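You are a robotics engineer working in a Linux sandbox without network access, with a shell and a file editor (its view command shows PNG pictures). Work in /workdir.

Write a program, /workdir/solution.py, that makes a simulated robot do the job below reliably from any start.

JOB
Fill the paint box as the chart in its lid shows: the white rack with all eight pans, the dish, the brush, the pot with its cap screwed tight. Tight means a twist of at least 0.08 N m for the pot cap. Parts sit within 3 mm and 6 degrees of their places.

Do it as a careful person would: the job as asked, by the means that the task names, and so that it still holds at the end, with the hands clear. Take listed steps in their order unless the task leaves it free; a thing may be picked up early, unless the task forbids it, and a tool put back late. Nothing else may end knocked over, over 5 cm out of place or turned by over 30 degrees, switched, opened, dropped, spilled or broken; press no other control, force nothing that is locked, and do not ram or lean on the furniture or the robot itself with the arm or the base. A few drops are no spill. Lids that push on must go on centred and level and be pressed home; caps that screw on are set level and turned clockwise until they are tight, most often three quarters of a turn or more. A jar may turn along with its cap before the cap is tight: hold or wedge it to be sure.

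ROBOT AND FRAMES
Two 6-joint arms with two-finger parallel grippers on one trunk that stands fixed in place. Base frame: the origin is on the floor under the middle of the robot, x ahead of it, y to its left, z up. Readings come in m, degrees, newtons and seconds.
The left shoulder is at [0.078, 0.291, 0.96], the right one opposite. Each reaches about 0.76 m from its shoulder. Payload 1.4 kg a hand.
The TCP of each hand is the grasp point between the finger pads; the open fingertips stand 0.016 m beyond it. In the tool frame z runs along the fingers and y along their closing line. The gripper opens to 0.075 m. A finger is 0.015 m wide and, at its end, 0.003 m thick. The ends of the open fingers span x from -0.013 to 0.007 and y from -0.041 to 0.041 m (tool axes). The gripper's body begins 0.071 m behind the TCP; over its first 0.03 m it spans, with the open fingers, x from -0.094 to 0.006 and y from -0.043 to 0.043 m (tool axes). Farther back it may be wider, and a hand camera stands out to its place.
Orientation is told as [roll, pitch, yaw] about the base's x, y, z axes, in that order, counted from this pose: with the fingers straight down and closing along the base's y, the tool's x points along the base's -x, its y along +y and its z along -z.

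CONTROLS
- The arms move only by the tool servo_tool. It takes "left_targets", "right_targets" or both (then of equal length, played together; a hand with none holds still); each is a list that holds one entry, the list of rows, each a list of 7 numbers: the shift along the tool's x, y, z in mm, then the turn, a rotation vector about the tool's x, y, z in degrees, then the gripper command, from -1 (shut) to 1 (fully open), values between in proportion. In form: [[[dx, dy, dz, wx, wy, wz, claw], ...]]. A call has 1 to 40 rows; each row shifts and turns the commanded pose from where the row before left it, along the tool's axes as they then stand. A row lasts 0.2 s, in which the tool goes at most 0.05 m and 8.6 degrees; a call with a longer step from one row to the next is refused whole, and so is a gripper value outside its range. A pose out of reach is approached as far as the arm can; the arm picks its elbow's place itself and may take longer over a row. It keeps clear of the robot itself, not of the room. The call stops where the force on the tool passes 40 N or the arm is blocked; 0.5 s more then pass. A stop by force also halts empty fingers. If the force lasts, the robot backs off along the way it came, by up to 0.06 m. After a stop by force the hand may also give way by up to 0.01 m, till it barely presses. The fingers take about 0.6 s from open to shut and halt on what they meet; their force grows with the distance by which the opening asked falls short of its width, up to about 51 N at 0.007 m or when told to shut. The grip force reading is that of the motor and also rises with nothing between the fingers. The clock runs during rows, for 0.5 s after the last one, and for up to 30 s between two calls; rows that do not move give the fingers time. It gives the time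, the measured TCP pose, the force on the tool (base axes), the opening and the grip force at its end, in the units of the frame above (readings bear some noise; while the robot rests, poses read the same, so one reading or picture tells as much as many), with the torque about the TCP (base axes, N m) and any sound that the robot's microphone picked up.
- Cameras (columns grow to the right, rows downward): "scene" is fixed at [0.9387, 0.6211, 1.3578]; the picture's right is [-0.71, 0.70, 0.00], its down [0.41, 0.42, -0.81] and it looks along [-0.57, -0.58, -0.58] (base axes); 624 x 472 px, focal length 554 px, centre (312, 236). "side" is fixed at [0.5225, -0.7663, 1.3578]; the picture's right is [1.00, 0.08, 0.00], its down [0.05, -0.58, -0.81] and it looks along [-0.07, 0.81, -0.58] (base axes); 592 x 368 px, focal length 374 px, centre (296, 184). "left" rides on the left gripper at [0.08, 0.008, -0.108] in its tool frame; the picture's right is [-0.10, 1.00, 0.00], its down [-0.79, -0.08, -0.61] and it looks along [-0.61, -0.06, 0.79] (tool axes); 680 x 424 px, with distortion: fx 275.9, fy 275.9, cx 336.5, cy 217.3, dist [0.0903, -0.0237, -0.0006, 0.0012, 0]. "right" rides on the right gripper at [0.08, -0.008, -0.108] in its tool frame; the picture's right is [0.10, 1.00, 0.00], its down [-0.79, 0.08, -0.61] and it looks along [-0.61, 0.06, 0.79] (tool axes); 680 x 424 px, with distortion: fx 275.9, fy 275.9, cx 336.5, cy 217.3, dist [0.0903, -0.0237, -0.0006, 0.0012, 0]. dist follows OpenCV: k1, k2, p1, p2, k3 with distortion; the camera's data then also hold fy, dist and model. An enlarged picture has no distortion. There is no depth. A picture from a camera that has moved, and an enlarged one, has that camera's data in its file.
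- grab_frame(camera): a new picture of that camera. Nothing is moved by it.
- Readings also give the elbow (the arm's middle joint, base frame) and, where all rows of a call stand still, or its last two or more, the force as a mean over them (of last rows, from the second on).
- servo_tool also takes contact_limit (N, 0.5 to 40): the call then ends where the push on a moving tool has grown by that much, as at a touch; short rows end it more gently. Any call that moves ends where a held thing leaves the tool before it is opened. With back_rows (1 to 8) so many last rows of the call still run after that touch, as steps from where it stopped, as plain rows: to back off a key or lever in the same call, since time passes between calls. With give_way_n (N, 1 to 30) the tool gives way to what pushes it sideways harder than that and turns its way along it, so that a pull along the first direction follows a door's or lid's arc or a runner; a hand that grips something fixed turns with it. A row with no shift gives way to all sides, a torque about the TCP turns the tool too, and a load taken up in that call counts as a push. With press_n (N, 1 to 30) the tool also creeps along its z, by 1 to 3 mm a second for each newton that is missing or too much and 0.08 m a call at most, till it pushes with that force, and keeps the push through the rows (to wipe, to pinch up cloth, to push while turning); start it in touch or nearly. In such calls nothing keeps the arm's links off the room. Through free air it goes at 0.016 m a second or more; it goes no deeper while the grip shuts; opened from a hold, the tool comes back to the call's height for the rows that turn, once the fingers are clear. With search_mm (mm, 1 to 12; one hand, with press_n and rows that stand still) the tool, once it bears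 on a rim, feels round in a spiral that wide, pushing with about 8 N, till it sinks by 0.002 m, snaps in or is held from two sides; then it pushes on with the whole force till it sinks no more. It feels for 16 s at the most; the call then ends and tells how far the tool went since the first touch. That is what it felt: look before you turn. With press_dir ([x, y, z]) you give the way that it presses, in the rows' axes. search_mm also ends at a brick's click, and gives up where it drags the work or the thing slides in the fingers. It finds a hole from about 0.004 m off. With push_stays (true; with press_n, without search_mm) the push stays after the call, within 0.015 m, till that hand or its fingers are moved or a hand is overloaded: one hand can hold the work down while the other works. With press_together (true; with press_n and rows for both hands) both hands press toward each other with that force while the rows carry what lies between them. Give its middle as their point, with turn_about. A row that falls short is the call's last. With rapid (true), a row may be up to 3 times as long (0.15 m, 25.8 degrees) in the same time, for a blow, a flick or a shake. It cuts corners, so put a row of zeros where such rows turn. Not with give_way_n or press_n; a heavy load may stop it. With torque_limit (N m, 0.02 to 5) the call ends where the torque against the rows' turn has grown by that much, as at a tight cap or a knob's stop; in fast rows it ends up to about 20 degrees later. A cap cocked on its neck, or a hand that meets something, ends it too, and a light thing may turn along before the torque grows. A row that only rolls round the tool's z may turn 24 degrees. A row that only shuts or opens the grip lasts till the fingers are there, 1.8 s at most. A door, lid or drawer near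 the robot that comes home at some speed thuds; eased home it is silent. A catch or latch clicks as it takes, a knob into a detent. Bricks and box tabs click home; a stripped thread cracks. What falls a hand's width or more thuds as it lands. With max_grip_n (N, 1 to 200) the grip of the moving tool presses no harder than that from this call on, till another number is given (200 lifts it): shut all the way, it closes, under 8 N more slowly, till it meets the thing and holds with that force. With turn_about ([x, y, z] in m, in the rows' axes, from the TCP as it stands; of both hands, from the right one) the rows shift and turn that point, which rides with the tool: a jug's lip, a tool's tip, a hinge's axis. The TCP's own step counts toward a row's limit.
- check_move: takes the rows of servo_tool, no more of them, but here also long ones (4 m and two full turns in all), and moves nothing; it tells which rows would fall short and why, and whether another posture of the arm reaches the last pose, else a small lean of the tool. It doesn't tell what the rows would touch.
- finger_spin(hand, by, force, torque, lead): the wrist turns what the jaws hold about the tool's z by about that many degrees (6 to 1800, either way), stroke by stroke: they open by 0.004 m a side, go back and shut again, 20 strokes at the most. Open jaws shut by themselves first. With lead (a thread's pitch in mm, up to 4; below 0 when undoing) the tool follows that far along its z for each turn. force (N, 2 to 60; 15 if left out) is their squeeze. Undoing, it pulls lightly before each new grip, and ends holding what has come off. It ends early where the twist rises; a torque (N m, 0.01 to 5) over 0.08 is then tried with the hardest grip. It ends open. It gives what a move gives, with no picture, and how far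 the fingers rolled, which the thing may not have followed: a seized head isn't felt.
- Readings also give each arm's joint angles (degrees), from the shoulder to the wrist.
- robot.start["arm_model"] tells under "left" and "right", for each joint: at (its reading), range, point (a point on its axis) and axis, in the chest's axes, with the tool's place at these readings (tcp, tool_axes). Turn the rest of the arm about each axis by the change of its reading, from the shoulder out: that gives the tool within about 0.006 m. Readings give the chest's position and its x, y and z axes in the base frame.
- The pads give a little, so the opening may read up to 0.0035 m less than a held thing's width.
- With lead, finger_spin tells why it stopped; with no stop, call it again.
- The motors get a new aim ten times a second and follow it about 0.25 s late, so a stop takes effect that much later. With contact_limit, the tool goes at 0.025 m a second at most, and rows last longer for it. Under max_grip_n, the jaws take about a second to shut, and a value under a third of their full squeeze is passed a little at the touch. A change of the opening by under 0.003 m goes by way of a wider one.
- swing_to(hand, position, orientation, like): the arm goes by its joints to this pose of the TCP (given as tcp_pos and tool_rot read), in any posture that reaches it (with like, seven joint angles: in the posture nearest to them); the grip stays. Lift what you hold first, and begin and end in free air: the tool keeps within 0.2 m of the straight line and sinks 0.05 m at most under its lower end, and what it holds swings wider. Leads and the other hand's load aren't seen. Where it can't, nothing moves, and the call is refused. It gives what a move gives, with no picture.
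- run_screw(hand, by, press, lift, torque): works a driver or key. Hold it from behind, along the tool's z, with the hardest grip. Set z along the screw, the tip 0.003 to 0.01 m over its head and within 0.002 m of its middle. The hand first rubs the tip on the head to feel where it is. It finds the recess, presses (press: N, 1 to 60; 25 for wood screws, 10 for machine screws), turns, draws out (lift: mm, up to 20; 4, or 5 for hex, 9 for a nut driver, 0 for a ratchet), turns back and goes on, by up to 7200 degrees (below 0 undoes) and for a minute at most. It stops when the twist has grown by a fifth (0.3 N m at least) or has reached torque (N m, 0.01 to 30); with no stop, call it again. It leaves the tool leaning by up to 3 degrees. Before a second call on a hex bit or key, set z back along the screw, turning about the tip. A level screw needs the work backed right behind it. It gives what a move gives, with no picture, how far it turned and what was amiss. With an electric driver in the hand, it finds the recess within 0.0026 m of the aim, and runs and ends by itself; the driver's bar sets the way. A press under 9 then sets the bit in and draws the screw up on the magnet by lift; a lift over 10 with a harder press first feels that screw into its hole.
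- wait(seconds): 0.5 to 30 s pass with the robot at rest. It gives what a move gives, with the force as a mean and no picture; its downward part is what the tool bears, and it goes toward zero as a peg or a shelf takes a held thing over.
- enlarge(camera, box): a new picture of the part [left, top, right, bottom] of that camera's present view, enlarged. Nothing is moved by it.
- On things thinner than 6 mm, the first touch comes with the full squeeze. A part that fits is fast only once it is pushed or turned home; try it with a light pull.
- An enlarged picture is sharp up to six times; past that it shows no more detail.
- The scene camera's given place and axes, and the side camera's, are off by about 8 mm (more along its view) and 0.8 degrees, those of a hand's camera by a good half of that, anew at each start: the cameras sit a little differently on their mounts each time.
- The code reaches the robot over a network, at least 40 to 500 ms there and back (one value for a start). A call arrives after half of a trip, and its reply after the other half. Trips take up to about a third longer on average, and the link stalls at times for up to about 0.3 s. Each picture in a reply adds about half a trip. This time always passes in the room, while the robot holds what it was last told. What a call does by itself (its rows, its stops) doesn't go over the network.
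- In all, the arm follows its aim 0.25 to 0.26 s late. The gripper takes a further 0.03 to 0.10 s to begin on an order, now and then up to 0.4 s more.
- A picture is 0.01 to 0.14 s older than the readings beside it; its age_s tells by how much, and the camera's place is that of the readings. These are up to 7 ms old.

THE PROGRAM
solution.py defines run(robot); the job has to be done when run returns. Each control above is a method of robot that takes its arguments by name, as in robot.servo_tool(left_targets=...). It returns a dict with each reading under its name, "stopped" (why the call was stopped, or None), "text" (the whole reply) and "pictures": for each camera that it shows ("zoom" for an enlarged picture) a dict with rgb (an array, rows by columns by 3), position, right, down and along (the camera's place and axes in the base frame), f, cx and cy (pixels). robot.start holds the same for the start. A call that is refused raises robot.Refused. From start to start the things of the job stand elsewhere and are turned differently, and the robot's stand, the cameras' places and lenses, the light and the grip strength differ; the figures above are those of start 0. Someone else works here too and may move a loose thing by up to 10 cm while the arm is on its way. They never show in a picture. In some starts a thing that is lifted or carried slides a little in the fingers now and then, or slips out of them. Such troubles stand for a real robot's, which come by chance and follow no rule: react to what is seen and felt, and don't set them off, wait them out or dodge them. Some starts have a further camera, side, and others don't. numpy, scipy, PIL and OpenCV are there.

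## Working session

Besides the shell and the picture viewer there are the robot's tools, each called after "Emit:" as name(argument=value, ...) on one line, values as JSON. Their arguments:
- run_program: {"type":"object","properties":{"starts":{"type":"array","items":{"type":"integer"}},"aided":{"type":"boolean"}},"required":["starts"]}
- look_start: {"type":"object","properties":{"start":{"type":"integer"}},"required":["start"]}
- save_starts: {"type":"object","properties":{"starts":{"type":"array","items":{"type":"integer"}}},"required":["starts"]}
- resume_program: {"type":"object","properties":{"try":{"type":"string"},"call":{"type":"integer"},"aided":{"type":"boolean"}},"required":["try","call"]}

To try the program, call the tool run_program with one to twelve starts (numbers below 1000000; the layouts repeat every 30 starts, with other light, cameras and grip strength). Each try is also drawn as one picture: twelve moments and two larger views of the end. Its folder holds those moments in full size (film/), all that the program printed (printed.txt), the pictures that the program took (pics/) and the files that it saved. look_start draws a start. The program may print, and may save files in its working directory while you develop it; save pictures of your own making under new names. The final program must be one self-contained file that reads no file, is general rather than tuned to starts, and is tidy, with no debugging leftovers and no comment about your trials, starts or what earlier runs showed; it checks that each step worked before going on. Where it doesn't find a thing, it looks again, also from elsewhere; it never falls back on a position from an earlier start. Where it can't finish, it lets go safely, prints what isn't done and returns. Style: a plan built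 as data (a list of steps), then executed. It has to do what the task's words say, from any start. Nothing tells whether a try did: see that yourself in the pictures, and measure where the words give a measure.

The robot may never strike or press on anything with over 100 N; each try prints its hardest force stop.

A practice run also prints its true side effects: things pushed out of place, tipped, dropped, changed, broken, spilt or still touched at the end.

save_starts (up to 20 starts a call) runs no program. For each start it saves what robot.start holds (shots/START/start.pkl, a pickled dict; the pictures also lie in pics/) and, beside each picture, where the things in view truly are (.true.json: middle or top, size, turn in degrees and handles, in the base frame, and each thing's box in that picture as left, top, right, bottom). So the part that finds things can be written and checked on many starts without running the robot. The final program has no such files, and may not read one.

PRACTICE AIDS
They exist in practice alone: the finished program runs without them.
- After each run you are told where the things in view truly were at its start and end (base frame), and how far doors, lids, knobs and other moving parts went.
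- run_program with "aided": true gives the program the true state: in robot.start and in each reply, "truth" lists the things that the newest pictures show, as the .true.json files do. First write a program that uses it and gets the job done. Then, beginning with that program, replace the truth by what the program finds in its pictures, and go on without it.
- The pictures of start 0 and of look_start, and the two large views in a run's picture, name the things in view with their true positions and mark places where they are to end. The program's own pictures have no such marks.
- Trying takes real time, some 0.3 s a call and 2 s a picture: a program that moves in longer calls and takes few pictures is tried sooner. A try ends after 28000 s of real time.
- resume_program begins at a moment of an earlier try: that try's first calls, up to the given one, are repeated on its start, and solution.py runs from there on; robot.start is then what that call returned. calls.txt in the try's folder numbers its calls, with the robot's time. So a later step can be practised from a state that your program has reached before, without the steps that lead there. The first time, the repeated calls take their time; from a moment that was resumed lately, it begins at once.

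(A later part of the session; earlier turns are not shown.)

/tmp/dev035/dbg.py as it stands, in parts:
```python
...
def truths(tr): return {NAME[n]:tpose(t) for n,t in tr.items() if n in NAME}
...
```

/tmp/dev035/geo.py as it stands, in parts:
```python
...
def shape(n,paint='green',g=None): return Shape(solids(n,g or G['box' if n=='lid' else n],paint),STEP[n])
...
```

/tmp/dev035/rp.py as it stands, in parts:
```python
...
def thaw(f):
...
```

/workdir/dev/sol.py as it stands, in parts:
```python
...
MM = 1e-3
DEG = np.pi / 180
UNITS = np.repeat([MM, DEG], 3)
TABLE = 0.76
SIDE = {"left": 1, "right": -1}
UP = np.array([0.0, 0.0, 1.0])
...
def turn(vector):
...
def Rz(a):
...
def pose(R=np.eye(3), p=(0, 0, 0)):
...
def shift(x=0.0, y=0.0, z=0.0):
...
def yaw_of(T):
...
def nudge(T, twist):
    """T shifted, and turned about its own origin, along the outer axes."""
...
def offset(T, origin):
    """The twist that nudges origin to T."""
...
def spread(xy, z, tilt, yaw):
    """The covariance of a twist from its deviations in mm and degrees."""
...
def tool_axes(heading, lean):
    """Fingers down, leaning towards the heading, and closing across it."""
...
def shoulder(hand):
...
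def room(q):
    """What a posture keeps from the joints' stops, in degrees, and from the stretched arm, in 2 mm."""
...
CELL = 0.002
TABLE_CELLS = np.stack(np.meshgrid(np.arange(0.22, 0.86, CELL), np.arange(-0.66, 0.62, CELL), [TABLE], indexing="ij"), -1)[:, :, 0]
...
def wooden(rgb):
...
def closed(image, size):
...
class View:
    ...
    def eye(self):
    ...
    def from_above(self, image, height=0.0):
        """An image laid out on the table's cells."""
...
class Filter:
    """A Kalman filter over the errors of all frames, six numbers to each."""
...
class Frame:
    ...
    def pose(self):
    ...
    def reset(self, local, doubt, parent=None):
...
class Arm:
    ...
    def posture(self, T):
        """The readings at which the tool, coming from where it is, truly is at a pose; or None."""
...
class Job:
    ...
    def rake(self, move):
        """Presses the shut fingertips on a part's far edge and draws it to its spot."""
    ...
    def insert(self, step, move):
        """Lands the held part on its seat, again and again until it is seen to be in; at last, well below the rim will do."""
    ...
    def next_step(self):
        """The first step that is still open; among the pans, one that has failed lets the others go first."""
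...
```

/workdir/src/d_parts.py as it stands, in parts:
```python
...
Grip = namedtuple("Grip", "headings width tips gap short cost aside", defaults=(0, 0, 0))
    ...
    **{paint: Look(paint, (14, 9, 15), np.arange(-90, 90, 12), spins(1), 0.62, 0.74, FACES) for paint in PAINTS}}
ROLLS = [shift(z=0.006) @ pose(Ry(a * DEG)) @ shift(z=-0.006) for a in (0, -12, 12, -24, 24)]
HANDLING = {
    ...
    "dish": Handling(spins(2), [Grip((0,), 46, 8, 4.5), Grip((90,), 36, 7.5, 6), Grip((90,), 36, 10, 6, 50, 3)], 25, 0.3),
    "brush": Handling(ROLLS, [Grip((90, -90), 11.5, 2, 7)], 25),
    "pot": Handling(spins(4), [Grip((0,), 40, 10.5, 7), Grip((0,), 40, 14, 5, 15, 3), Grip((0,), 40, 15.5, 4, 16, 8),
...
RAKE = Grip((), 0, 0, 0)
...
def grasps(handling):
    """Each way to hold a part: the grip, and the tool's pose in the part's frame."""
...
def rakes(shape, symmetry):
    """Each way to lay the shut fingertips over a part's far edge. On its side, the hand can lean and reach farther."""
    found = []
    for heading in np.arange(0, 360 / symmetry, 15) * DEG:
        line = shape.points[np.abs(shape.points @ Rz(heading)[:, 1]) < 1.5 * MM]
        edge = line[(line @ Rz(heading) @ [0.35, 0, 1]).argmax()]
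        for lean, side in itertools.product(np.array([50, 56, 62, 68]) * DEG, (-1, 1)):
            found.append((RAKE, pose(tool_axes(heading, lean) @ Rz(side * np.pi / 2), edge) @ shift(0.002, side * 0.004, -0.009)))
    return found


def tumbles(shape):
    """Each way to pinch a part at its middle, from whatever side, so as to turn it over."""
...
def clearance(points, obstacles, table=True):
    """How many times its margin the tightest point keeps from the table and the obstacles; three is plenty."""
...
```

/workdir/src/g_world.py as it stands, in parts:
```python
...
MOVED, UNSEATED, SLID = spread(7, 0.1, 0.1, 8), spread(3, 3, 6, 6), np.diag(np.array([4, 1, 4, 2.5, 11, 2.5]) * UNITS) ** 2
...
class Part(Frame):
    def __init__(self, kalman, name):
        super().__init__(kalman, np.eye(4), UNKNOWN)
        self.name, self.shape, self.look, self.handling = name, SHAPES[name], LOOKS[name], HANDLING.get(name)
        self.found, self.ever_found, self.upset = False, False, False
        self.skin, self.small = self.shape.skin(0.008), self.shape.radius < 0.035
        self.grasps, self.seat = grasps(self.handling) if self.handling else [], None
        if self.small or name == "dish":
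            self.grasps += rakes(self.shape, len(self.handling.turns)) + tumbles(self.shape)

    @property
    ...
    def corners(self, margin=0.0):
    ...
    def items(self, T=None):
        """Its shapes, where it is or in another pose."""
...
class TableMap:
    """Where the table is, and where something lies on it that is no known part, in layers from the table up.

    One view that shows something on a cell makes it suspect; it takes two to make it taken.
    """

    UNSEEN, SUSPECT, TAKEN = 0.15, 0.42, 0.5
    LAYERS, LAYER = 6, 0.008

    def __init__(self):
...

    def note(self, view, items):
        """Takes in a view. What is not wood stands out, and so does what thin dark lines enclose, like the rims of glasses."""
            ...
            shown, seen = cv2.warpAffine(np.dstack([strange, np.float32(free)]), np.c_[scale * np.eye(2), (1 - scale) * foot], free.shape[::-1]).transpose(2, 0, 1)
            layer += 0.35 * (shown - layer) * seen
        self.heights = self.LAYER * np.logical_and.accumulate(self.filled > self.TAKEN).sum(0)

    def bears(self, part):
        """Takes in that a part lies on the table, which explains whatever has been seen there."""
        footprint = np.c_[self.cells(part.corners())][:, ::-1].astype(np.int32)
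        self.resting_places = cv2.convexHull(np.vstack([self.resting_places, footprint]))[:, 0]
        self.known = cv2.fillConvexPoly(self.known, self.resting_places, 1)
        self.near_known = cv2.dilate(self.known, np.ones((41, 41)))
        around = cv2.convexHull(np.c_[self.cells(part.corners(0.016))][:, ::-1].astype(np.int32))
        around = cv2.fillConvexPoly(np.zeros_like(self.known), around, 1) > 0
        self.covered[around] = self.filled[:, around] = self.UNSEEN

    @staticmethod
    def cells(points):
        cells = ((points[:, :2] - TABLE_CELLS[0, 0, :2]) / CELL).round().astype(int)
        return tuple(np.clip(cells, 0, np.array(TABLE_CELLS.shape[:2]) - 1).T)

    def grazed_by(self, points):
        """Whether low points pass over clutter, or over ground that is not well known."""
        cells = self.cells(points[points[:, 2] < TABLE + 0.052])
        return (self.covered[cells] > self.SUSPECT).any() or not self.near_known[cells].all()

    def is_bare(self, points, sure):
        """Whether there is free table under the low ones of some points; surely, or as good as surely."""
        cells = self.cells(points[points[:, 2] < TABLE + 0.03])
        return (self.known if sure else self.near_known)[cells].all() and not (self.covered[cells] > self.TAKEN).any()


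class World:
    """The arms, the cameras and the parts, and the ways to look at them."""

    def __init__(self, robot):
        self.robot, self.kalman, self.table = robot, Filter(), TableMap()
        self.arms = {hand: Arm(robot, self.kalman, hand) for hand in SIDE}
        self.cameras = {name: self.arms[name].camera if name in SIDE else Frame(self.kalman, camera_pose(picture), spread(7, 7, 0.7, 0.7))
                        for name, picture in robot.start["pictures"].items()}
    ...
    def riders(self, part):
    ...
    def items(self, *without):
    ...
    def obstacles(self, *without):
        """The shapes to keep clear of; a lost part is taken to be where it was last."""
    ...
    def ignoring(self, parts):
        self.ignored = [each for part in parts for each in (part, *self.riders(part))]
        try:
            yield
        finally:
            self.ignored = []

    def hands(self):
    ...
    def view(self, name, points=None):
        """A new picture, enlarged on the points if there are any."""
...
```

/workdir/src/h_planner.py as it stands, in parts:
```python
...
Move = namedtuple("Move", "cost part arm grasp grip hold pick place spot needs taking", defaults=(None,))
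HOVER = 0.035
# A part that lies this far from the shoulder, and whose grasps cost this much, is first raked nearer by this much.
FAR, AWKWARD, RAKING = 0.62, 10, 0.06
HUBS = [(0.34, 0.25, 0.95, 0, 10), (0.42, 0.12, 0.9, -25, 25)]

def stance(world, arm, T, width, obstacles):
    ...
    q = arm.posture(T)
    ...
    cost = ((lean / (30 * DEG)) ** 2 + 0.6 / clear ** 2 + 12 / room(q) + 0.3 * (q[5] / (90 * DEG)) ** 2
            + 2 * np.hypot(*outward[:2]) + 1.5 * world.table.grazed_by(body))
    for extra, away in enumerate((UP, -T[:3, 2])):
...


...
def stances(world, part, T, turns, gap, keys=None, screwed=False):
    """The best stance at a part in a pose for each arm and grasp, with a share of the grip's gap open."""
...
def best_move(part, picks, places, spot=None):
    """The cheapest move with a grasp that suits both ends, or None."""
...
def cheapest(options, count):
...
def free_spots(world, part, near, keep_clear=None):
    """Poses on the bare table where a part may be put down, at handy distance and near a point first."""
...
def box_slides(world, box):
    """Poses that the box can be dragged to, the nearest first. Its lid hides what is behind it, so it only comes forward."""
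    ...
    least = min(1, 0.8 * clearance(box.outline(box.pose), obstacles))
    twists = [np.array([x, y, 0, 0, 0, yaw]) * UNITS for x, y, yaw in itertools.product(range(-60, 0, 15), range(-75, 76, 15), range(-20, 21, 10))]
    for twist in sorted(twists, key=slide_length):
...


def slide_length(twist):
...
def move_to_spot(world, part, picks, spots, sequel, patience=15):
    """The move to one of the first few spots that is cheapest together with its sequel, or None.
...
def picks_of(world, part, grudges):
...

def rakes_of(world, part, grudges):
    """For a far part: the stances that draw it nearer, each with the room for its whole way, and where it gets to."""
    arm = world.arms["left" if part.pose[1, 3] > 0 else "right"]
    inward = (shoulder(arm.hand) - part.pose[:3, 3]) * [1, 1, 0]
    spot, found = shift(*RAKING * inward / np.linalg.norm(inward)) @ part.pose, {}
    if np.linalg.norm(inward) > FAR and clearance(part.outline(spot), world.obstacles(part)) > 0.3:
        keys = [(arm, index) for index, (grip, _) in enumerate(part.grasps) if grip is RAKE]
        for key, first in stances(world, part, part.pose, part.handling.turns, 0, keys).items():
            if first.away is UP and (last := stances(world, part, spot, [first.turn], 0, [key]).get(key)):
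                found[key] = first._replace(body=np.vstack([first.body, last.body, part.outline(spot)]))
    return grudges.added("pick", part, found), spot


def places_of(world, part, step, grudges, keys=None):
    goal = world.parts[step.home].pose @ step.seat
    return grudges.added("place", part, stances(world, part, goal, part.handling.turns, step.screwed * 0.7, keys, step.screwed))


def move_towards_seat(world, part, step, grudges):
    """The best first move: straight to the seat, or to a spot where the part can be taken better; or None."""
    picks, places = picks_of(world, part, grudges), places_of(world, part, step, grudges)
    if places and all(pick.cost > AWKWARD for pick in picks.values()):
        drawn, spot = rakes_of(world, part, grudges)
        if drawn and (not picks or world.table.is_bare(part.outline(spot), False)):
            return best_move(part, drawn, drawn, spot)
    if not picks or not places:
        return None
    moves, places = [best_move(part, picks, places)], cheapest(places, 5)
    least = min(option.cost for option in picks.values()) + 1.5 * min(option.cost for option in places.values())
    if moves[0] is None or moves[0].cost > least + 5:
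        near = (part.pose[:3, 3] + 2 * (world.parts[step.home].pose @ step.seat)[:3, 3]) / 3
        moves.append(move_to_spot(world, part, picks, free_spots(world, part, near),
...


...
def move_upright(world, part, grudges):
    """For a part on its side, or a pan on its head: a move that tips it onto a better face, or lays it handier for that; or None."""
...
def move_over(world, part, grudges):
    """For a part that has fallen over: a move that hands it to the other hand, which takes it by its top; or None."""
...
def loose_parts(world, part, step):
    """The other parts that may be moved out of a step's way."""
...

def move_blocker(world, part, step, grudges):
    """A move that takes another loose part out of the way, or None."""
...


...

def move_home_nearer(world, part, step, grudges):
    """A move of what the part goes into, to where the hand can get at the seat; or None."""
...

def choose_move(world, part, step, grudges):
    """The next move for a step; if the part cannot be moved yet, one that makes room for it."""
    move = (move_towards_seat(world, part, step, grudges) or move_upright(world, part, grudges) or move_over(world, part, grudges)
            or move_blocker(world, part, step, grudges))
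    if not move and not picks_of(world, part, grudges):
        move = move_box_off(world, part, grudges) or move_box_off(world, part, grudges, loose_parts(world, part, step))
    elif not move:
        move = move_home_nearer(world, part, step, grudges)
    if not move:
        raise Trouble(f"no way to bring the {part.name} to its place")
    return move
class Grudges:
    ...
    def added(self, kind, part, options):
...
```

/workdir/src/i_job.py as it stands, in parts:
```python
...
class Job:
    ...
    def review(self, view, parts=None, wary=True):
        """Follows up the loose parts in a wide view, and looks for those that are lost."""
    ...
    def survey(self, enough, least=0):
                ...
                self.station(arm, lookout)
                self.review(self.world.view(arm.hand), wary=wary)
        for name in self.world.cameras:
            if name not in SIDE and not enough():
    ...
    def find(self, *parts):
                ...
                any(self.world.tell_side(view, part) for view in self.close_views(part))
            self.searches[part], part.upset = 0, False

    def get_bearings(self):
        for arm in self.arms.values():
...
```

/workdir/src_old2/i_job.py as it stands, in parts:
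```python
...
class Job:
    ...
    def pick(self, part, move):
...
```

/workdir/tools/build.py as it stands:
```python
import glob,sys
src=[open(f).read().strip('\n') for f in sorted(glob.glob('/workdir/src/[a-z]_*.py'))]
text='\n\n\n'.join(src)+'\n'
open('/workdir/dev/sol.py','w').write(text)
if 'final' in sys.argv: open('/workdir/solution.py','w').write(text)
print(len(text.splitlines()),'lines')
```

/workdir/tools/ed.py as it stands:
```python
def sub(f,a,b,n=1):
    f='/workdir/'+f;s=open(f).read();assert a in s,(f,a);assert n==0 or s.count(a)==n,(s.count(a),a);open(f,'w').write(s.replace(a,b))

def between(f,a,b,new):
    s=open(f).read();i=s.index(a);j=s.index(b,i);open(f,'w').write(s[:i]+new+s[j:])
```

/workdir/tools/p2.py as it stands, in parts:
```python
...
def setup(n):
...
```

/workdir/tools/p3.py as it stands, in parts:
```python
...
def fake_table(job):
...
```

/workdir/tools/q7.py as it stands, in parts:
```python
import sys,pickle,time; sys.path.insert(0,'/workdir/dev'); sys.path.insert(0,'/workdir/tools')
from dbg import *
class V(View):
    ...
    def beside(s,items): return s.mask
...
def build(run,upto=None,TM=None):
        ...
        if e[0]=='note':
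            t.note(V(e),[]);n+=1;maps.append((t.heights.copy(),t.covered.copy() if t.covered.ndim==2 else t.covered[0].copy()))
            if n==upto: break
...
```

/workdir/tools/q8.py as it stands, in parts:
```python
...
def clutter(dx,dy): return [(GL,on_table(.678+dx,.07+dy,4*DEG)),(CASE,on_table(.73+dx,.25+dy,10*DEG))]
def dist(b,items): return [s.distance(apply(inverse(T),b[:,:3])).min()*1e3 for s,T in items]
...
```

View /tmp/a.png

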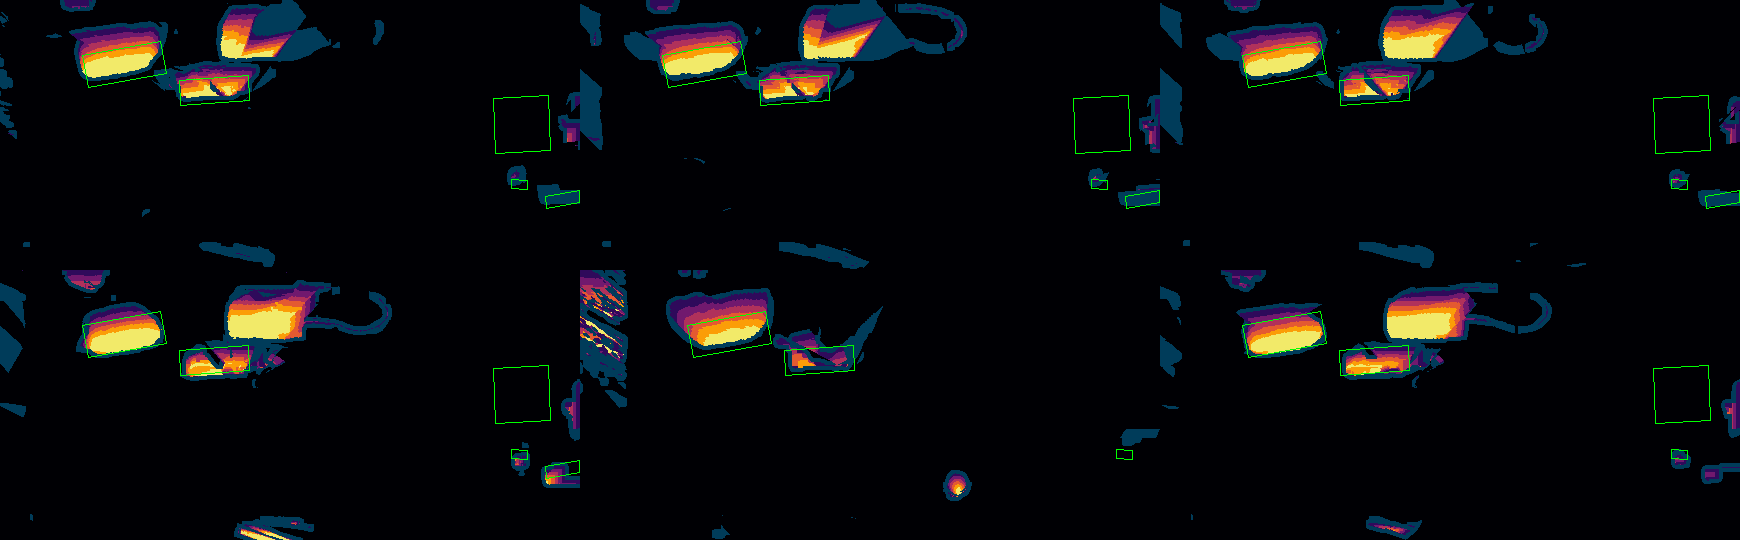

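```bash
cd /workdir; cp -r src src_old11; cat > /tmp/e1.py <<'EOF'
import sys; sys.path.insert(0,'/workdir/tools')
from ed import *
sub('src/g_world.py','''        self.heights = self.LAYER * np.logical_and.accumulate(self.filled > self.TAKEN).sum(0)

    def bears(self, part):
        """Takes in that a part lies on the table, which explains whatever has been seen there."""
''','''        heights = self.LAYER * np.logical_and.accumulate(self.filled > self.TAKEN).sum(0)
        self.heights = cv2.blur(cv2.dilate(heights, np.ones((5, 5))), (5, 5))

    def explain(self, part):
        """Takes in that a part accounts for whatever has been seen about its place."""
        around = cv2.convexHull(np.c_[self.cells(part.corners(0.016))][:, ::-1].astype(np.int32))
        around = cv2.fillConvexPoly(np.zeros_like(self.known), around, 1) > 0
        self.covered[around], self.filled[:, around], self.heights[around] = self.UNSEEN, self.UNSEEN, 0

    def bears(self, part):
        """Takes in that a part lies on the table."""
''')
sub('src/g_world.py','''        around = cv2.convexHull(np.c_[self.cells(part.corners(0.016))][:, ::-1].astype(np.int32))
        around = cv2.fillConvexPoly(np.zeros_like(self.known), around, 1) > 0
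        self.covered[around] = self.filled[:, around] = self.UNSEEN
''','''        self.explain(part)
''')
sub('src/g_world.py','''    def is_bare(self, points, sure):''','''    def depth_of(self, points):
        """How deep points with their margins reach into the clutter, taken all together."""
        heights = self.heights[self.cells(points)]
        return np.linalg.norm(np.clip(TABLE + heights - points[:, 2] + points[:, 3], 0, heights))

    def is_bare(self, points, sure):''')
sub('src/g_world.py','''        self.ignored = [each for part in parts for each in (part, *self.riders(part))]
        try:
            yield
        finally:
            self.ignored = []
''','''        before, self.ignored = self.ignored, self.ignored + [each for part in parts for each in (part, *self.riders(part))]
        try:
            yield
        finally:
            self.ignored = before
''')
sub('src/g_world.py','''        if self.small or name == "dish":
            self.grasps += rakes(self.shape, len(self.handling.turns)) + tumbles(self.shape)
''','''        if self.small or name in ("dish", "brush"):
            self.grasps += rakes(self.shape, sum(turn[2, 2] == 1 for turn in self.handling.turns))
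        if self.small or name == "dish":
            self.grasps += tumbles(self.shape)
''')
sub('src/d_parts.py','''        for lean, side in itertools.product(np.array([50, 56, 62, 68]) * DEG, (-1, 1)):
            found.append((RAKE, pose(tool_axes(heading, lean) @ Rz(side * np.pi / 2), edge) @ shift(0.002, side * 0.004, -0.009)))
''','''        for lean, (roll, touch), side in itertools.product((50, 56, 62, 68), ((90, 2), (60, -6.4)), (-1, 1)):
            R = tool_axes(heading, lean * DEG) @ Rz(side * roll * DEG)
            found.append((RAKE, pose(R, edge) @ shift(touch * MM, side * 4 * MM, -9 * MM)))
''')
sub('src/d_parts.py','for a in (0, -12, 12, -24, 24)]','for a in (0, -6, 6, -12, 12, -18, 18, -24, 24)]')
sub('src/d_parts.py','[Grip((90, -90), 11.5, 2, 7)]','[Grip((90, -90), 11.5, 2, 7), Grip((90, -90), 11.5, 3.5, 4.5, 0, 2)]')
sub('src/h_planner.py','''            + 2 * np.hypot(*outward[:2]) + 1.5 * world.table.grazed_by(body))''','''            + 2 * np.hypot(*outward[:2]) + 1.5 * world.table.grazed_by(body) + world.table.depth_of(body) / DEEP)''')
sub('src/h_planner.py','''# A part that lies this far from the shoulder, and whose grasps cost this much, is first raked nearer by this much.
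FAR, AWKWARD, RAKING = 0.62, 10, 0.06
''','''# Reaching so deep into clutter costs one; a part whose grasps cost so much may be raked nearer first.
DEEP, AWKWARD = 0.01, 10
''')
between('src/h_planner.py','def rakes_of(','def places_of(','''def rakes_of(world, part, grudges):
    """The moves that draw a part towards a shoulder, about along the fingers, each with the room for its whole way."""
    keys = [(arm, index) for arm in world.arms.values() for index, (grip, _) in enumerate(part.grasps) if grip is RAKE]
    firsts, moves = grudges.added("pick", part, stances(world, part, part.pose, part.handling.turns, 0, keys)), []
    for direction, length in itertools.product(range(-90, 91, 15), (0.03, 0.06)):
        way = -Rz(direction * DEG)[:, 0]
        middle, spot = (shift(*way * length * share) @ part.pose for share in (0.5, 1))
        along = {(arm, index): first for (arm, index), first in firsts.items() if first.away is UP
                 and np.cos(yaw_of((part.pose @ first.turn @ part.grasps[index][1])[:, [2, 0]]) - direction * DEG) > np.cos(25 * DEG)}
        outline = np.vstack([part.outline(T) for T in (middle, spot)])
        for key, first in cheapest(along, 10).items() if along and clearance(outline, world.obstacles(part), False) > 0.3 else []:
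            later = [stances(world, part, T, [first.turn], 0, [key]).get(key) for T in (middle, spot)]
            if all(later):
                cost = max(each.cost for each in (first, *later)) + world.table.depth_of(outline * [1, 1, 1, 0]) / DEEP
                needs = np.vstack([outline, *(each.body for each in (first, *later))])
                moves.append(Move(cost, part, *key, *part.grasps[key[1]], first, None, spot, needs))
    return sorted(moves, key=lambda move: move.cost)


def move_by_raking(world, part, grudges):
    """The rake that is cheapest together with the pick after it, or None. One that only comes nearer to a pick will do at need."""
    moves = {}
    for move in rakes_of(world, part, grudges):
        if move.spot.tobytes() not in moves:
            picks = stances(world, part, move.spot, part.handling.turns, 1)
            reach = np.linalg.norm((move.spot[:3, 3] - shoulder(move.arm.hand))[:2])
            moves[move.spot.tobytes()] = move._replace(cost=move.cost + min((pick.cost for pick in picks.values()), default=40 * reach))
    return min(moves.values(), key=lambda move: move.cost, default=None)


''')
EOF
python /tmp/e1.py; python tools/build.py; cat > tools/q9.py <<'EOF'
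import sys; sys.path.insert(0,'/workdir/dev'); sys.path.insert(0,'/workdir/tools')
from q8 import *
import q7
def load(run):
    job,plan=thaw(run+'/job.pkl');w=job.world
    w.table=q7.build(run)[0]
    for n,p in job.parts.items():
        f=Part(Filter(),n);p.grasps,p.handling=f.grasps,f.handling
        if p.found and p.handling: w.table.explain(p)
    return job,plan
def tell(m):
    T=m.part.pose@m.pick.turn@m.hold;z=T[:3,2];hd=np.arctan2(z[1],z[0]);ln=np.arccos(-z[2]);R=tool_axes(hd,ln).T@T[:3,:3]
    return '%s %s cost %.1f hd %.0f lean %.0f roll %.0f room %.1f'%(m.part.name,m.arm.hand,m.cost,hd/DEG,ln/DEG,yaw_of(R)/DEG,room(m.arm.posture(T)))+('' if m.spot is None else ' by %s'%(offset(m.spot,m.part.pose)/UNITS)[[0,1,5]].round())
if __name__=='__main__':
  for run in ('039_start58','039_start88','039_start118'):
    job,plan=load(run);w=job.world;part=job.parts['black'];tr=truths(w.robot.truth);d=part.pose[:2,3]-tr['black'][:2,3];C=clutter(*d);print(run,d.round(3),[round(s.cost) for s in picks_of(w,part,job.grudges).values()])
    t0=time.time();ms=rakes_of(w,part,job.grudges);t1=time.time();m=move_by_raking(w,part,job.grudges);print(len(ms),t1-t0,time.time()-t1)
    for x in ms[:4]+[m]: print('  ',tell(x),np.round(dist(x.needs,C)),round(w.table.depth_of(x.pick.body)/DEEP,1))
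    part.reset(m.spot,MOVED);print([(round(s.cost,1),np.round(dist(s.body,C))) for s in cheapest(picks_of(w,part,job.grudges),4).values()])
EOF
python tools/q9.py
```

```text
2470 lines
039_start58 [0.01 0.01] []
91 1.240558385848999 1.6245450973510742
   black left cost 9.4 hd -5 lean 62 roll -60 room 7.4 by [-29.   8.   0.] [1. 7.] 0.0
   black left cost 9.4 hd -5 lean 62 roll -60 room 7.4 by [-29.  -8.   0.] [0. 9.] 0.0
   black left cost 9.4 hd -5 lean 62 roll -60 room 7.4 by [-30.   0.   0.] [-0.  9.] 0.0
   black left cost 9.7 hd -5 lean 62 roll -60 room 7.4 by [-58.  16.   0.] [-2.  9.] 0.0
   black left cost 18.9 hd -5 lean 62 roll -60 room 7.4 by [-58.  16.   0.] [-2.  9.] 0.0
[(np.float64(9.2), array([-5., 26.], dtype=float32)), (np.float64(9.7), array([-5., 26.], dtype=float32)), (np.float64(11.0), array([-5., 26.], dtype=float32)), (np.float64(12.6), array([-9., 20.], dtype=float32))]
039_start88 [0.01 0.01] []
92 1.2248725891113281 1.6521368026733398
   black left cost 9.5 hd -4 lean 62 roll -60 room 8.4 by [-29.   8.   0.] [1. 7.] 0.3
   black left cost 9.5 hd -4 lean 62 roll -60 room 8.4 by [-58.  16.   0.] [-2.  9.] 0.3
   black left cost 9.5 hd -4 lean 62 roll -60 room 8.4 by [-30.   0.   0.] [-0.  9.] 0.3
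   black left cost 9.5 hd -4 lean 62 roll -60 room 8.4 by [-29.  -8.   0.] [0. 9.] 0.3
   black left cost 18.0 hd -4 lean 62 roll -60 room 8.4 by [-58.  16.   0.] [-2.  9.] 0.3
[(np.float64(8.5), array([-5., 26.], dtype=float32)), (np.float64(8.9), array([-5., 26.], dtype=float32)), (np.float64(9.7), array([-5., 26.], dtype=float32)), (np.float64(11.7), array([-9., 20.], dtype=float32))]
039_start118 [0.01 0.01] []
118 1.4881618022918701 1.9013521671295166
   black left cost 9.2 hd -6 lean 62 roll -60 room 8.1 by [-29.   8.   0.] [1. 7.] 0.0
   black left cost 9.2 hd -6 lean 62 roll -60 room 8.1 by [-58.  16.   0.] [-2.  8.] 0.0
   black left cost 9.4 hd -6 lean 62 roll -60 room 8.1 by [-26.  15.   0.] [5. 4.] 0.0
   black left cost 9.6 hd -6 lean 62 roll -60 room 8.1 by [-29.  -8.   0.] [0. 8.] 0.0
   black left cost 16.0 hd -6 lean 62 roll -60 room 8.1 by [-58.  16.   0.] [-2.  8.] 0.0
[(np.float64(6.7), array([-9., 20.], dtype=float32)), (np.float64(7.0), array([-9., 20.], dtype=float32)), (np.float64(7.3), array([-9., 20.], dtype=float32)), (np.float64(7.8), array([-5., 26.], dtype=float32))]
```

```bash
cd /workdir; cat > /tmp/e1.py <<'EOF'
import sys; sys.path.insert(0,'/workdir/tools')
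from ed import *
sub('src/g_world.py','layer += 0.35 * (shown - layer) * seen','layer += 0.25 * (shown - layer) * seen')
sub('src/g_world.py','np.logical_and.accumulate(self.filled > self.TAKEN)','np.logical_and.accumulate(self.filled > self.SUSPECT)')
EOF
python /tmp/e1.py; python tools/build.py; python tools/q9.py; cat /tmp/q6.log; ls /tmp/all_035*; python tools/q7.py 035_start211 035_start312 035_start313
```

```text
2470 lines
039_start58 [0.01 0.01] []
91 1.2579386234283447 1.5966875553131104
   black left cost 9.5 hd -5 lean 62 roll -60 room 7.4 by [-29.   8.   0.] [1. 7.] 0.0
   black left cost 9.5 hd -5 lean 62 roll -60 room 7.4 by [-29.  -8.   0.] [0. 9.] 0.0
   black left cost 9.6 hd -5 lean 62 roll -60 room 7.4 by [-30.   0.   0.] [-0.  9.] 0.0
   black left cost 10.6 hd -5 lean 62 roll -60 room 7.4 by [-58.  16.   0.] [-2.  9.] 0.0
   black left cost 19.9 hd -5 lean 62 roll -60 room 7.4 by [-58.  16.   0.] [-2.  9.] 0.0
[(np.float64(9.3), array([-5., 26.], dtype=float32)), (np.float64(9.8), array([-5., 26.], dtype=float32)), (np.float64(11.1), array([-5., 26.], dtype=float32)), (np.float64(12.8), array([-9., 20.], dtype=float32))]
039_start88 [0.01 0.01] []
92 1.2806925773620605 1.6443824768066406
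   black left cost 9.4 hd -4 lean 62 roll -60 room 8.4 by [-29.   8.   0.] [1. 7.] 0.2
   black left cost 9.4 hd -4 lean 62 roll -60 room 8.4 by [-58.  16.   0.] [-2.  9.] 0.2
   black left cost 9.4 hd -4 lean 62 roll -60 room 8.4 by [-30.   0.   0.] [-0.  9.] 0.2
   black left cost 9.5 hd -4 lean 62 roll -60 room 8.4 by [-29.  -8.   0.] [0. 9.] 0.2
   black left cost 18.1 hd -4 lean 62 roll -60 room 8.4 by [-58.  16.   0.] [-2.  9.] 0.2
[(np.float64(8.8), array([-5., 26.], dtype=float32)), (np.float64(9.2), array([-5., 26.], dtype=float32)), (np.float64(10.0), array([-5., 26.], dtype=float32)), (np.float64(12.2), array([-9., 20.], dtype=float32))]
039_start118 [0.01 0.01] []
118 1.4404573440551758 1.852086067199707
   black left cost 9.2 hd -6 lean 62 roll -60 room 8.1 by [-29.   8.   0.] [1. 7.] 0.0
   black left cost 9.2 hd -6 lean 62 roll -60 room 8.1 by [-58.  16.   0.] [-2.  8.] 0.0
   black left cost 9.4 hd -6 lean 62 roll -60 room 8.1 by [-26.  15.   0.] [5. 4.] 0.0
   black left cost 9.7 hd -6 lean 62 roll -60 room 8.1 by [-29.  -8.   0.] [0. 8.] 0.0
   black left cost 16.2 hd -6 lean 62 roll -60 room 8.1 by [-58.  16.   0.] [-2.  8.] 0.0
[(np.float64(6.9), array([-9., 20.], dtype=float32)), (np.float64(7.1), array([-9., 20.], dtype=float32)), (np.float64(7.5), array([-9., 20.], dtype=float32)), (np.float64(7.8), array([-5., 26.], dtype=float32))]
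035_start312 44
Trouble: the black or the rack is not where it should be.
035_start313 42
Trouble: no way to bring the pink to its place.
Trouble: no way to bring the pink to its place.
035_start211 49
Trouble: the left arm was stopped: stopped in row 8 (left hand): the held thing left the tool; the commanded pose is now the measured one.
035_start317 38
Trouble: the right arm was stopped: stopped in row 23 (right hand): the held thing left the tool; the commanded pose is now the measured one.
035_start33 40
/tmp/all_035_start211.pkl
/tmp/all_035_start312.pkl
/tmp/all_035_start313.pkl
/tmp/all_035_start317.pkl
/tmp/all_035_start33.pkl
035_start211 49 2.7584149837493896
035_start312 44 2.5055389404296875
035_start313 42 1.9661619663238525
```

View /tmp/a.png

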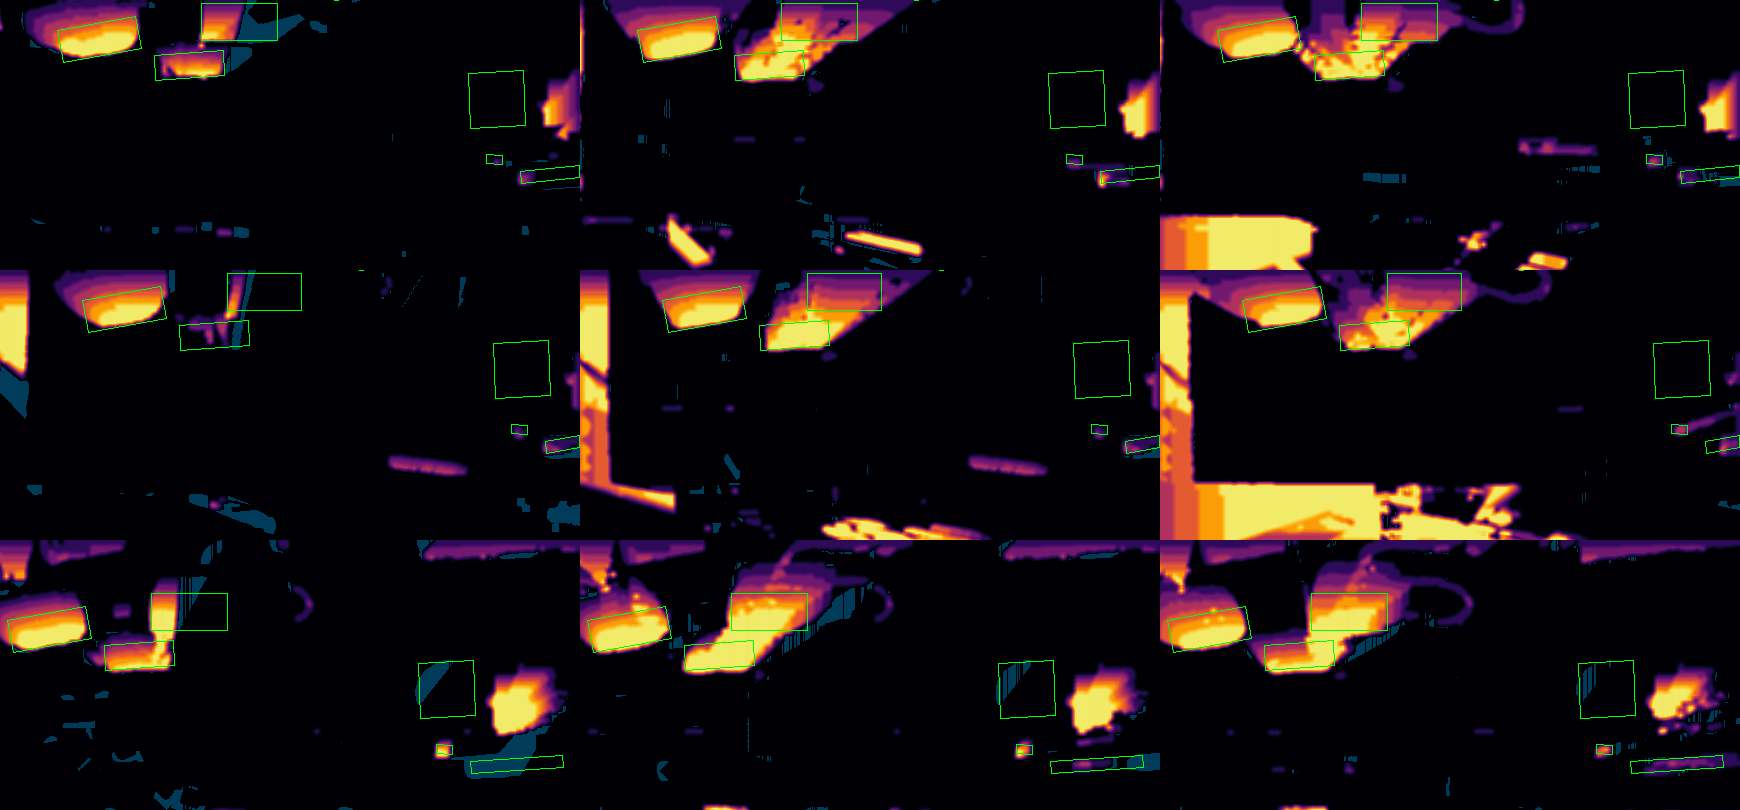

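```bash
cd /workdir; pkill -f tools/q6.py; grep -n "def note" -A8 src_old10/g_world.py | head -12; cat > /tmp/e1.py <<'EOF'
import sys; sys.path.insert(0,'/workdir/tools')
from ed import *
between('src/g_world.py','    def note(self, view, items):','    def explain(','''    @staticmethod
    def read(view, items):
        """For each cell: how red it looks, whether it is something other than wood, and whether the items leave it in sight."""
        rgb, free = cv2.GaussianBlur(view.rgb, (0, 0), 0.8), cv2.erode(view.beside(items), np.ones((11, 11)))
        return view.from_above(rgb[..., 0]), np.float32(view.from_above(~wooden(rgb) * free) > 0.6), np.float32(view.from_above(free) > 0.9)

    def note(self, view, items):
        _, strange, free = self.read(view, items)
        self.covered += 0.35 * ((cv2.blur(strange, (9, 9)) > 0.06) - self.covered) * free

    def carve(self, view, items):
        """Takes in a view from high up for the heights. Thin dark lines, like the rims of glasses, count with what they enclose."""
        red, strange, free = self.read(view, items)
        lines = free * (red < 0.76 * closed(red, 9)) * (cv2.blur(strange, (7, 7)) < 0.2)
        sight, foot = np.dstack([np.maximum(strange, closed(lines, 25)), free]), (view.eye - TABLE_CELLS[0, 0])[1::-1] / CELL
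        for k, layer in enumerate(self.filled):
            scale = 1 - k * self.LAYER / (view.eye[2] - TABLE)
            shown, seen = np.moveaxis(cv2.warpAffine(sight, np.c_[scale * np.eye(2), (1 - scale) * foot], free.shape[::-1]), -1, 0)
            layer += 0.25 * (shown - layer) * seen
        heights = self.LAYER * np.logical_and.accumulate(self.filled > self.SUSPECT).sum(0)
        self.heights = cv2.blur(cv2.dilate(heights, np.ones((5, 5))), (5, 5))

''')
sub('src/g_world.py','''    """Where the table is, and where something lies on it that is no known part, in layers from the table up.
''','''    """Where the table is, where something lies on it that is no known part, and how high that is, layer by layer.
''')
sub('src/g_world.py','''        return (self.covered[cells] > self.SUSPECT).any() or not self.near_known[cells].all()''','''        return (self.covered[cells] > self.SUSPECT).any() or (self.heights[cells] > self.LAYER).any() or not self.near_known[cells].all()''')
sub('src/g_world.py','''        return (self.known if sure else self.near_known)[cells].all() and not (self.covered[cells] > self.TAKEN).any()''','''        taken = (self.covered[cells] > self.TAKEN) | (self.heights[cells] > self.LAYER)
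        return (self.known if sure else self.near_known)[cells].all() and not taken.any()''')
sub('src/i_job.py','''                self.review(self.world.view(arm.hand), wary=wary)
''','''                self.review(view := self.world.view(arm.hand), wary=wary)
                if self.parts["box"].found:
                    self.world.table.carve(view, self.world.items() + self.world.hands())
''')
sub('src/i_job.py','''            self.searches[part], part.upset = 0, False
''','''            self.searches[part], part.upset = 0, False
            self.world.table.explain(part)
''')
sub('tools/q7.py','t.note(V(e),[]);n+=1;','v=V(e);t.note(v,[]);(n<12 or not run.startswith("035")) and t.carve(v,[]);n+=1;')
EOF
python /tmp/e1.py; python tools/build.py; python tools/q9.py | grep -v "^   black left cost 9"; cat > /tmp/t.py <<'EOF'
import sys; sys.path.insert(0,'/workdir/dev'); sys.path.insert(0,'/workdir/tools')
from q9 import *
for n in range(30):
    job,tr=setup(n);fake_table(job);w=job.world;w.table.grazed_by=lambda p:False
    for name,part in job.parts.items():
        if part.found and part.handling and name!='box':
            with w.ignoring([p for p in job.parts.values() if p is not part and p.name!='box']):
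                picks=picks_of(w,part,job.grudges);c=min((s.cost for s in picks.values()),default=99)
                if c>8:
                    m=move_by_raking(w,part,job.grudges)
                    print(n,name,part.pose[:2,3].round(3),'%.0f'%(yaw_of(part.pose)/DEG),'reach %.2f'%min(np.linalg.norm((part.pose[:3,3]-shoulder(h))[:2]) for h in SIDE),'pick %.1f'%c,m and tell(m),flush=True)
EOF
python /tmp/t.py
```

```text
87:    def note(self, view, items):
88-        """Takes in a view. The table is sure to be there only between things that have been seen lying on it."""
89-        free = cv2.erode(view.beside(items), np.ones((11, 11)))
90-        strange = view.from_above(~wooden(cv2.GaussianBlur(view.rgb, (0, 0), 0.8)) * free) > 0.6
91-        strange = cv2.blur(strange.astype(np.float32), (9, 9)) > 0.06
92-        self.covered += 0.35 * (strange - self.covered) * (view.from_above(free) > 0.9)
93-
94-    def bears(self, part):
95-        """Takes in that a part lies on the table, which explains whatever has been seen there."""
--
313:    def note_chart(self, view):
314-        """Adds how much each swatch in the lid looks like each paint, against the paper under it."""
2481 lines
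039_start58 [0.01 0.01] []
91 1.1646089553833008 1.5595488548278809
   black left cost 10.6 hd -5 lean 62 roll -60 room 7.4 by [-58.  16.   0.] [-2.  9.] 0.0
   black left cost 19.9 hd -5 lean 62 roll -60 room 7.4 by [-58.  16.   0.] [-2.  9.] 0.0
[(np.float64(9.3), array([-5., 26.], dtype=float32)), (np.float64(9.8), array([-5., 26.], dtype=float32)), (np.float64(11.1), array([-5., 26.], dtype=float32)), (np.float64(12.8), array([-9., 20.], dtype=float32))]
039_start88 [0.01 0.01] []
92 1.200448751449585 1.590277910232544
   black left cost 17.1 hd -19 lean 62 roll 60 room 8.4 by [-52.  30.   0.] [-3. 15.] 3.1
[(np.float64(4.8), array([3., 8.], dtype=float32)), (np.float64(5.2), array([3., 8.], dtype=float32)), (np.float64(6.2), array([3., 8.], dtype=float32)), (np.float64(7.9), array([ 7., 14.], dtype=float32))]
039_start118 [0.01 0.01] []
118 1.4586341381072998 1.9018008708953857
   black left cost 15.6 hd -6 lean 62 roll -60 room 8.1 by [-58.  16.   0.] [-2.  8.] 0.0
[(np.float64(6.3), array([-5., 26.], dtype=float32)), (np.float64(6.8), array([-5., 26.], dtype=float32)), (np.float64(6.9), array([-9., 20.], dtype=float32)), (np.float64(7.1), array([-9., 20.], dtype=float32))]
0 pot [ 0.71 -0.16] 165 reach 0.66 pick 99.0 pot right cost 10.1 hd 15 lean 50 roll 90 room 19.7 by [-52. -30.   0.]
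1 pot [ 0.78 -0.25] 3 reach 0.72 pick 99.0 None
9 cap [ 0.64 -0.22] -170 reach 0.59 pick 99.0 None
12 dish [ 0.76 -0.35] -123 reach 0.70 pick 10.4 dish right cost 11.4 hd 12 lean 56 roll -90 room 8.5 by [-60.   0.   0.]
16 cap [ 0.62 -0.1 ] 42 reach 0.59 pick 99.0 None
22 dish [ 0.74 -0.29] -124 reach 0.68 pick 8.6 dish right cost 9.9 hd 11 lean 50 roll -90 room 11.1 by [-58. -16.   0.]
25 blue [ 0.68 -0.04] 55 reach 0.67 pick 99.0 None
28 dish [ 0.68 -0.34] -36 reach 0.62 pick 8.3 dish right cost 7.4 hd -6 lean 50 roll 60 room 33.6 by [-60.   0.   0.]
28 black [0.75 0.13] -20 reach 0.71 pick 99.0 black left cost 10.8 hd -5 lean 56 roll -90 room 10.7 by [-58.  16.   0.]
```

```bash
cd /workdir; cat > /tmp/e1.py <<'EOF'
import sys; sys.path.insert(0,'/workdir/tools')
from ed import *
H='src/h_planner.py'
sub(H,'''# Reaching so deep into clutter costs one; a part whose grasps cost so much may be raked nearer first.
DEEP, AWKWARD = 0.01, 10
''','''# Reaching this deep into clutter costs one.
DEEP = 0.01
# A part that lies this far from the shoulders, and whose grasps cost this much, is first raked nearer.
FAR, AWKWARD = 0.62, 10
''')
sub(H,'''HOVER = 0.035
''','''# What is to follow a move: its cost, and the room that it needs.
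Sequel = namedtuple("Sequel", "cost needs")
HOVER = 0.035
''')
between(H,'def move_by_raking(','def places_of(','''def reach(T):
    return min(np.linalg.norm((T[:3, 3] - shoulder(hand))[:2]) for hand in SIDE)


def move_by_raking(world, part, grudges):
    """The rake that is cheapest together with the pick after it, or None. For a far part, any that brings it nearer will do."""
    moves = {}
    for move in rakes_of(world, part, grudges):
        if move.spot.tobytes() not in moves:
            picks = stances(world, part, move.spot, part.handling.turns, 1)
            fallback = 40 * reach(move.spot) if reach(part.pose) > FAR else np.inf
            moves[move.spot.tobytes()] = move._replace(cost=move.cost + min((pick.cost for pick in picks.values()), default=fallback))
    return min((move for move in moves.values() if move.cost < np.inf), key=lambda move: move.cost, default=None)


''')
sub(H,'''        for key, first in cheapest(along, 10).items() if along and clearance(outline, world.obstacles(part), False) > 0.3 else []:
''','''        if clearance(outline, world.obstacles(part), False) < 0.3 or not world.table.near_known[world.table.cells(outline)].all():
            continue
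        for key, first in cheapest(along, 10).items():
''')
sub(H,'''    if places and all(pick.cost > AWKWARD for pick in picks.values()):
        drawn, spot = rakes_of(world, part, grudges)
        if drawn and (not picks or world.table.is_bare(part.outline(spot), False)):
            return best_move(part, drawn, drawn, spot)
''','''    easiest = min((pick.cost for pick in picks.values()), default=np.inf)
    if places and easiest > AWKWARD and reach(part.pose) > FAR and (rake := move_by_raking(world, part, grudges)) and rake.cost < 1.5 * easiest:
        return rake
''')
sub(H,'''    least = min(option.cost for option in picks.values()) + 1.5 * min(option.cost for option in places.values())
    if moves[0] is None or moves[0].cost > least + 5:''','''    if moves[0] is None or moves[0].cost > easiest + 1.5 * min(option.cost for option in places.values()) + 5:''')
sub(H,'itertools.product(range(-60, 0, 15), range(-75, 76, 15), range(-20, 21, 10))','itertools.product(range(-90, 0, 15), range(-135, 136, 15), range(-20, 21, 10))')
between(H,'def move_blocker(','def move_home_nearer(','''def move_blocker(world, part, step, grudges, choose):
    """A move that takes another loose part out of the way of the move that would be chosen without them, or None."""
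    loose = loose_parts(world, part, step)
    with world.ignoring(loose):
        wanted = choose(world, part, step, grudges)
    for other in sorted(loose, key=lambda other: clearance(wanted.needs, other.items(), False)) if wanted else []:
        if clearance(wanted.needs, other.items(), False) < 1.2:
            spots = free_spots(world, other, other.pose[:3, 3], wanted.needs)
            if move := move_to_spot(world, other, picks_of(world, other, grudges), spots, None, 5):
                return move
    return None


def move_box_off(world, part, step, grudges):
    """A drag of the box that frees a part which lies too close to it or under its lid, if need be not of other parts; or None."""
    box = world.parts["box"]

    def sequel(T):
        options = [Sequel(2.5 * (cost + 1 / clear + 15 * slide_length(offset(T, box.pose))), needs)
                   for cost, needs in wanted if (clear := clearance(needs, box.items(T), False)) > 0.8]
        return min(options, key=lambda option: option.cost, default=None)

    for others in ([], loose_parts(world, part, step)):
        with world.ignoring([box, *others]):
            wanted = [(pick.cost, pick.body) for pick in cheapest(picks_of(world, part, grudges), 12).values()]
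            wanted += [(rake.cost + 3, rake.needs) for rake in (rakes_of(world, part, grudges) if reach(part.pose) > FAR else [])]
        if move := move_to_spot(world, box, picks_of(world, box, grudges), filter(sequel, box_slides(world, box)), sequel, 40):
            return move._replace(needs=np.vstack([move.needs, box.outline(nudge(box.pose, offset(move.spot, box.pose) / 2))]))
    return None


''')
between(H,'def choose_move(','    if not move:\n        raise','''def choose_move(world, part, step, grudges):
    """The next move for a step; if the part cannot be moved yet, one that makes room for it."""
    move = (move_towards_seat(world, part, step, grudges) or move_upright(world, part, grudges) or move_over(world, part, grudges)
            or move_blocker(world, part, step, grudges, move_towards_seat))
    if not move and not picks_of(world, part, grudges):
        move = (move_box_off(world, part, step, grudges) or move_blocker(world, part, step, grudges, move_box_off)
                or move_by_raking(world, part, grudges))
    elif not move:
        move = move_home_nearer(world, part, step, grudges)
''')
EOF
python /tmp/e1.py; python tools/build.py; cat > tools/q10.py <<'EOF'
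import sys; sys.path.insert(0,'/workdir/dev'); sys.path.insert(0,'/workdir/tools')
from q9 import *
for run in sys.argv[1:]:
    job,plan=load(run);job.plan=plan;w=job.world;tr=truths(w.robot.truth);d=job.parts['box'].pose[:2,3]-tr['box'][:2,3];C=clutter(*d)
    while step:=job.next_step():
        part,home=job.parts[step.part],job.parts[step.home]
        try:
            for k in range(7):
                t0=time.time();m=choose_move(w,part,step,job.grudges);print(tell(m),'RAKE' if m.grip is RAKE else '',np.round(dist(m.needs if m.grip is RAKE else m.pick.body,C)),'%.0fs'%(time.time()-t0),flush=True)
                if m.spot is None: break
                m.part.reset(m.spot,spread(1,1,1,1));w.table.bears(m.part)
        except Trouble as t:
            print('**',t);job.failures[step.part]+=6;continue
        part.reset(step.seat,spread(1,1,1,1),home);part.seat=step.seat
EOF
python tools/q10.py 039_start55 & python tools/p3.py 0 1 9 12 13 16 24 25 28 > /tmp/o.txt; wait; cat /tmp/o.txt
```

```text
2494 lines
pink left cost 7.0 hd 23 lean 24 roll -0 room 54.0  [ 73. 165.] 0s
rack left cost 10.0 hd -3 lean 24 roll 1 room 22.6 by [-56. -38. -11.]  [97. 74.] 2s
purple left cost 4.3 hd -118 lean 0 roll -61 room 34.1  [106. 199.] 0s
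red left cost 7.0 hd -58 lean 30 roll -0 room 10.7  [ 24. 122.] 0s
dish right cost 3.8 hd 10 lean 16 roll 0 room 15.9 by [-183.  371.  -10.]  [300. 477.] 53s
box right cost 29.5 hd -2 lean 8 roll -0 room 33.0 by [-15. -75.   0.]  [200. 407.] 7s
blue left cost 10.6 hd -49 lean 56 roll 90 room 13.8 by [-52.  30.   0.] RAKE [ 6. 93.] 3s
blue left cost 10.8 hd -34 lean 42 roll -0 room 11.5  [ 12. 167.] 0s
orange left cost 5.0 hd -99 lean 16 roll -0 room 28.3  [ 97. 156.] 0s
green left cost 4.4 hd -83 lean 16 roll 0 room 41.3  [133. 215.] 1s
yellow left cost 6.5 hd -42 lean 30 roll -0 room 19.7  [197. 398.] 1s
black left cost 4.1 hd -8 lean 0 roll -16 room 44.2  [126. 205.] 1s
rack left cost 9.8 hd -105 lean 8 roll 0 room 18.1 by [ -75. -180.   45.]  [ 65. 116.] 1s
rack right cost 6.0 hd 30 lean 24 roll -0 room 26.5  [111. 236.] 0s
dish right cost 3.5 hd 0 lean 8 roll 0 room 35.4  [151. 259.] 1s
brush right cost 3.6 hd -93 lean 0 roll 173 room 36.2  [193. 432.] 3s
box right cost 15.4 hd -2 lean 8 roll -0 room 40.9 by [-30.  60.  10.]  [276. 479.] 6s
pot right cost 7.8 hd -22 lean 36 roll 0 room 13.1  [250. 437.] 2s
cap right cost 5.1 hd -0 lean 8 roll -0 room 53.5  [299. 495.] 5sTraceback (most recent call last):
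  File "/workdir/tools/p3.py", line 26, in <module>
    job,tr=setup(n);t0=time.time();print(n,simulate(job),'%.0fs'%(time.time()-t0),flush=True)
                                           ~~~~~~~~^^^^^
  File "/workdir/tools/p3.py", line 17, in simulate
    line+=' %s:%s%.0f/%.0f%s(%.0f)'%(m.part.name[:3],m.arm.hand[0],m.grip.width,lean(m),'s%.0f'%(m.place.sweep/DEG) if m.place.sweep else '',m.cost)
                                                                                                                       ^^^^^^^^^^^^^
AttributeError: 'NoneType' object has no attribute 'sweep'
```

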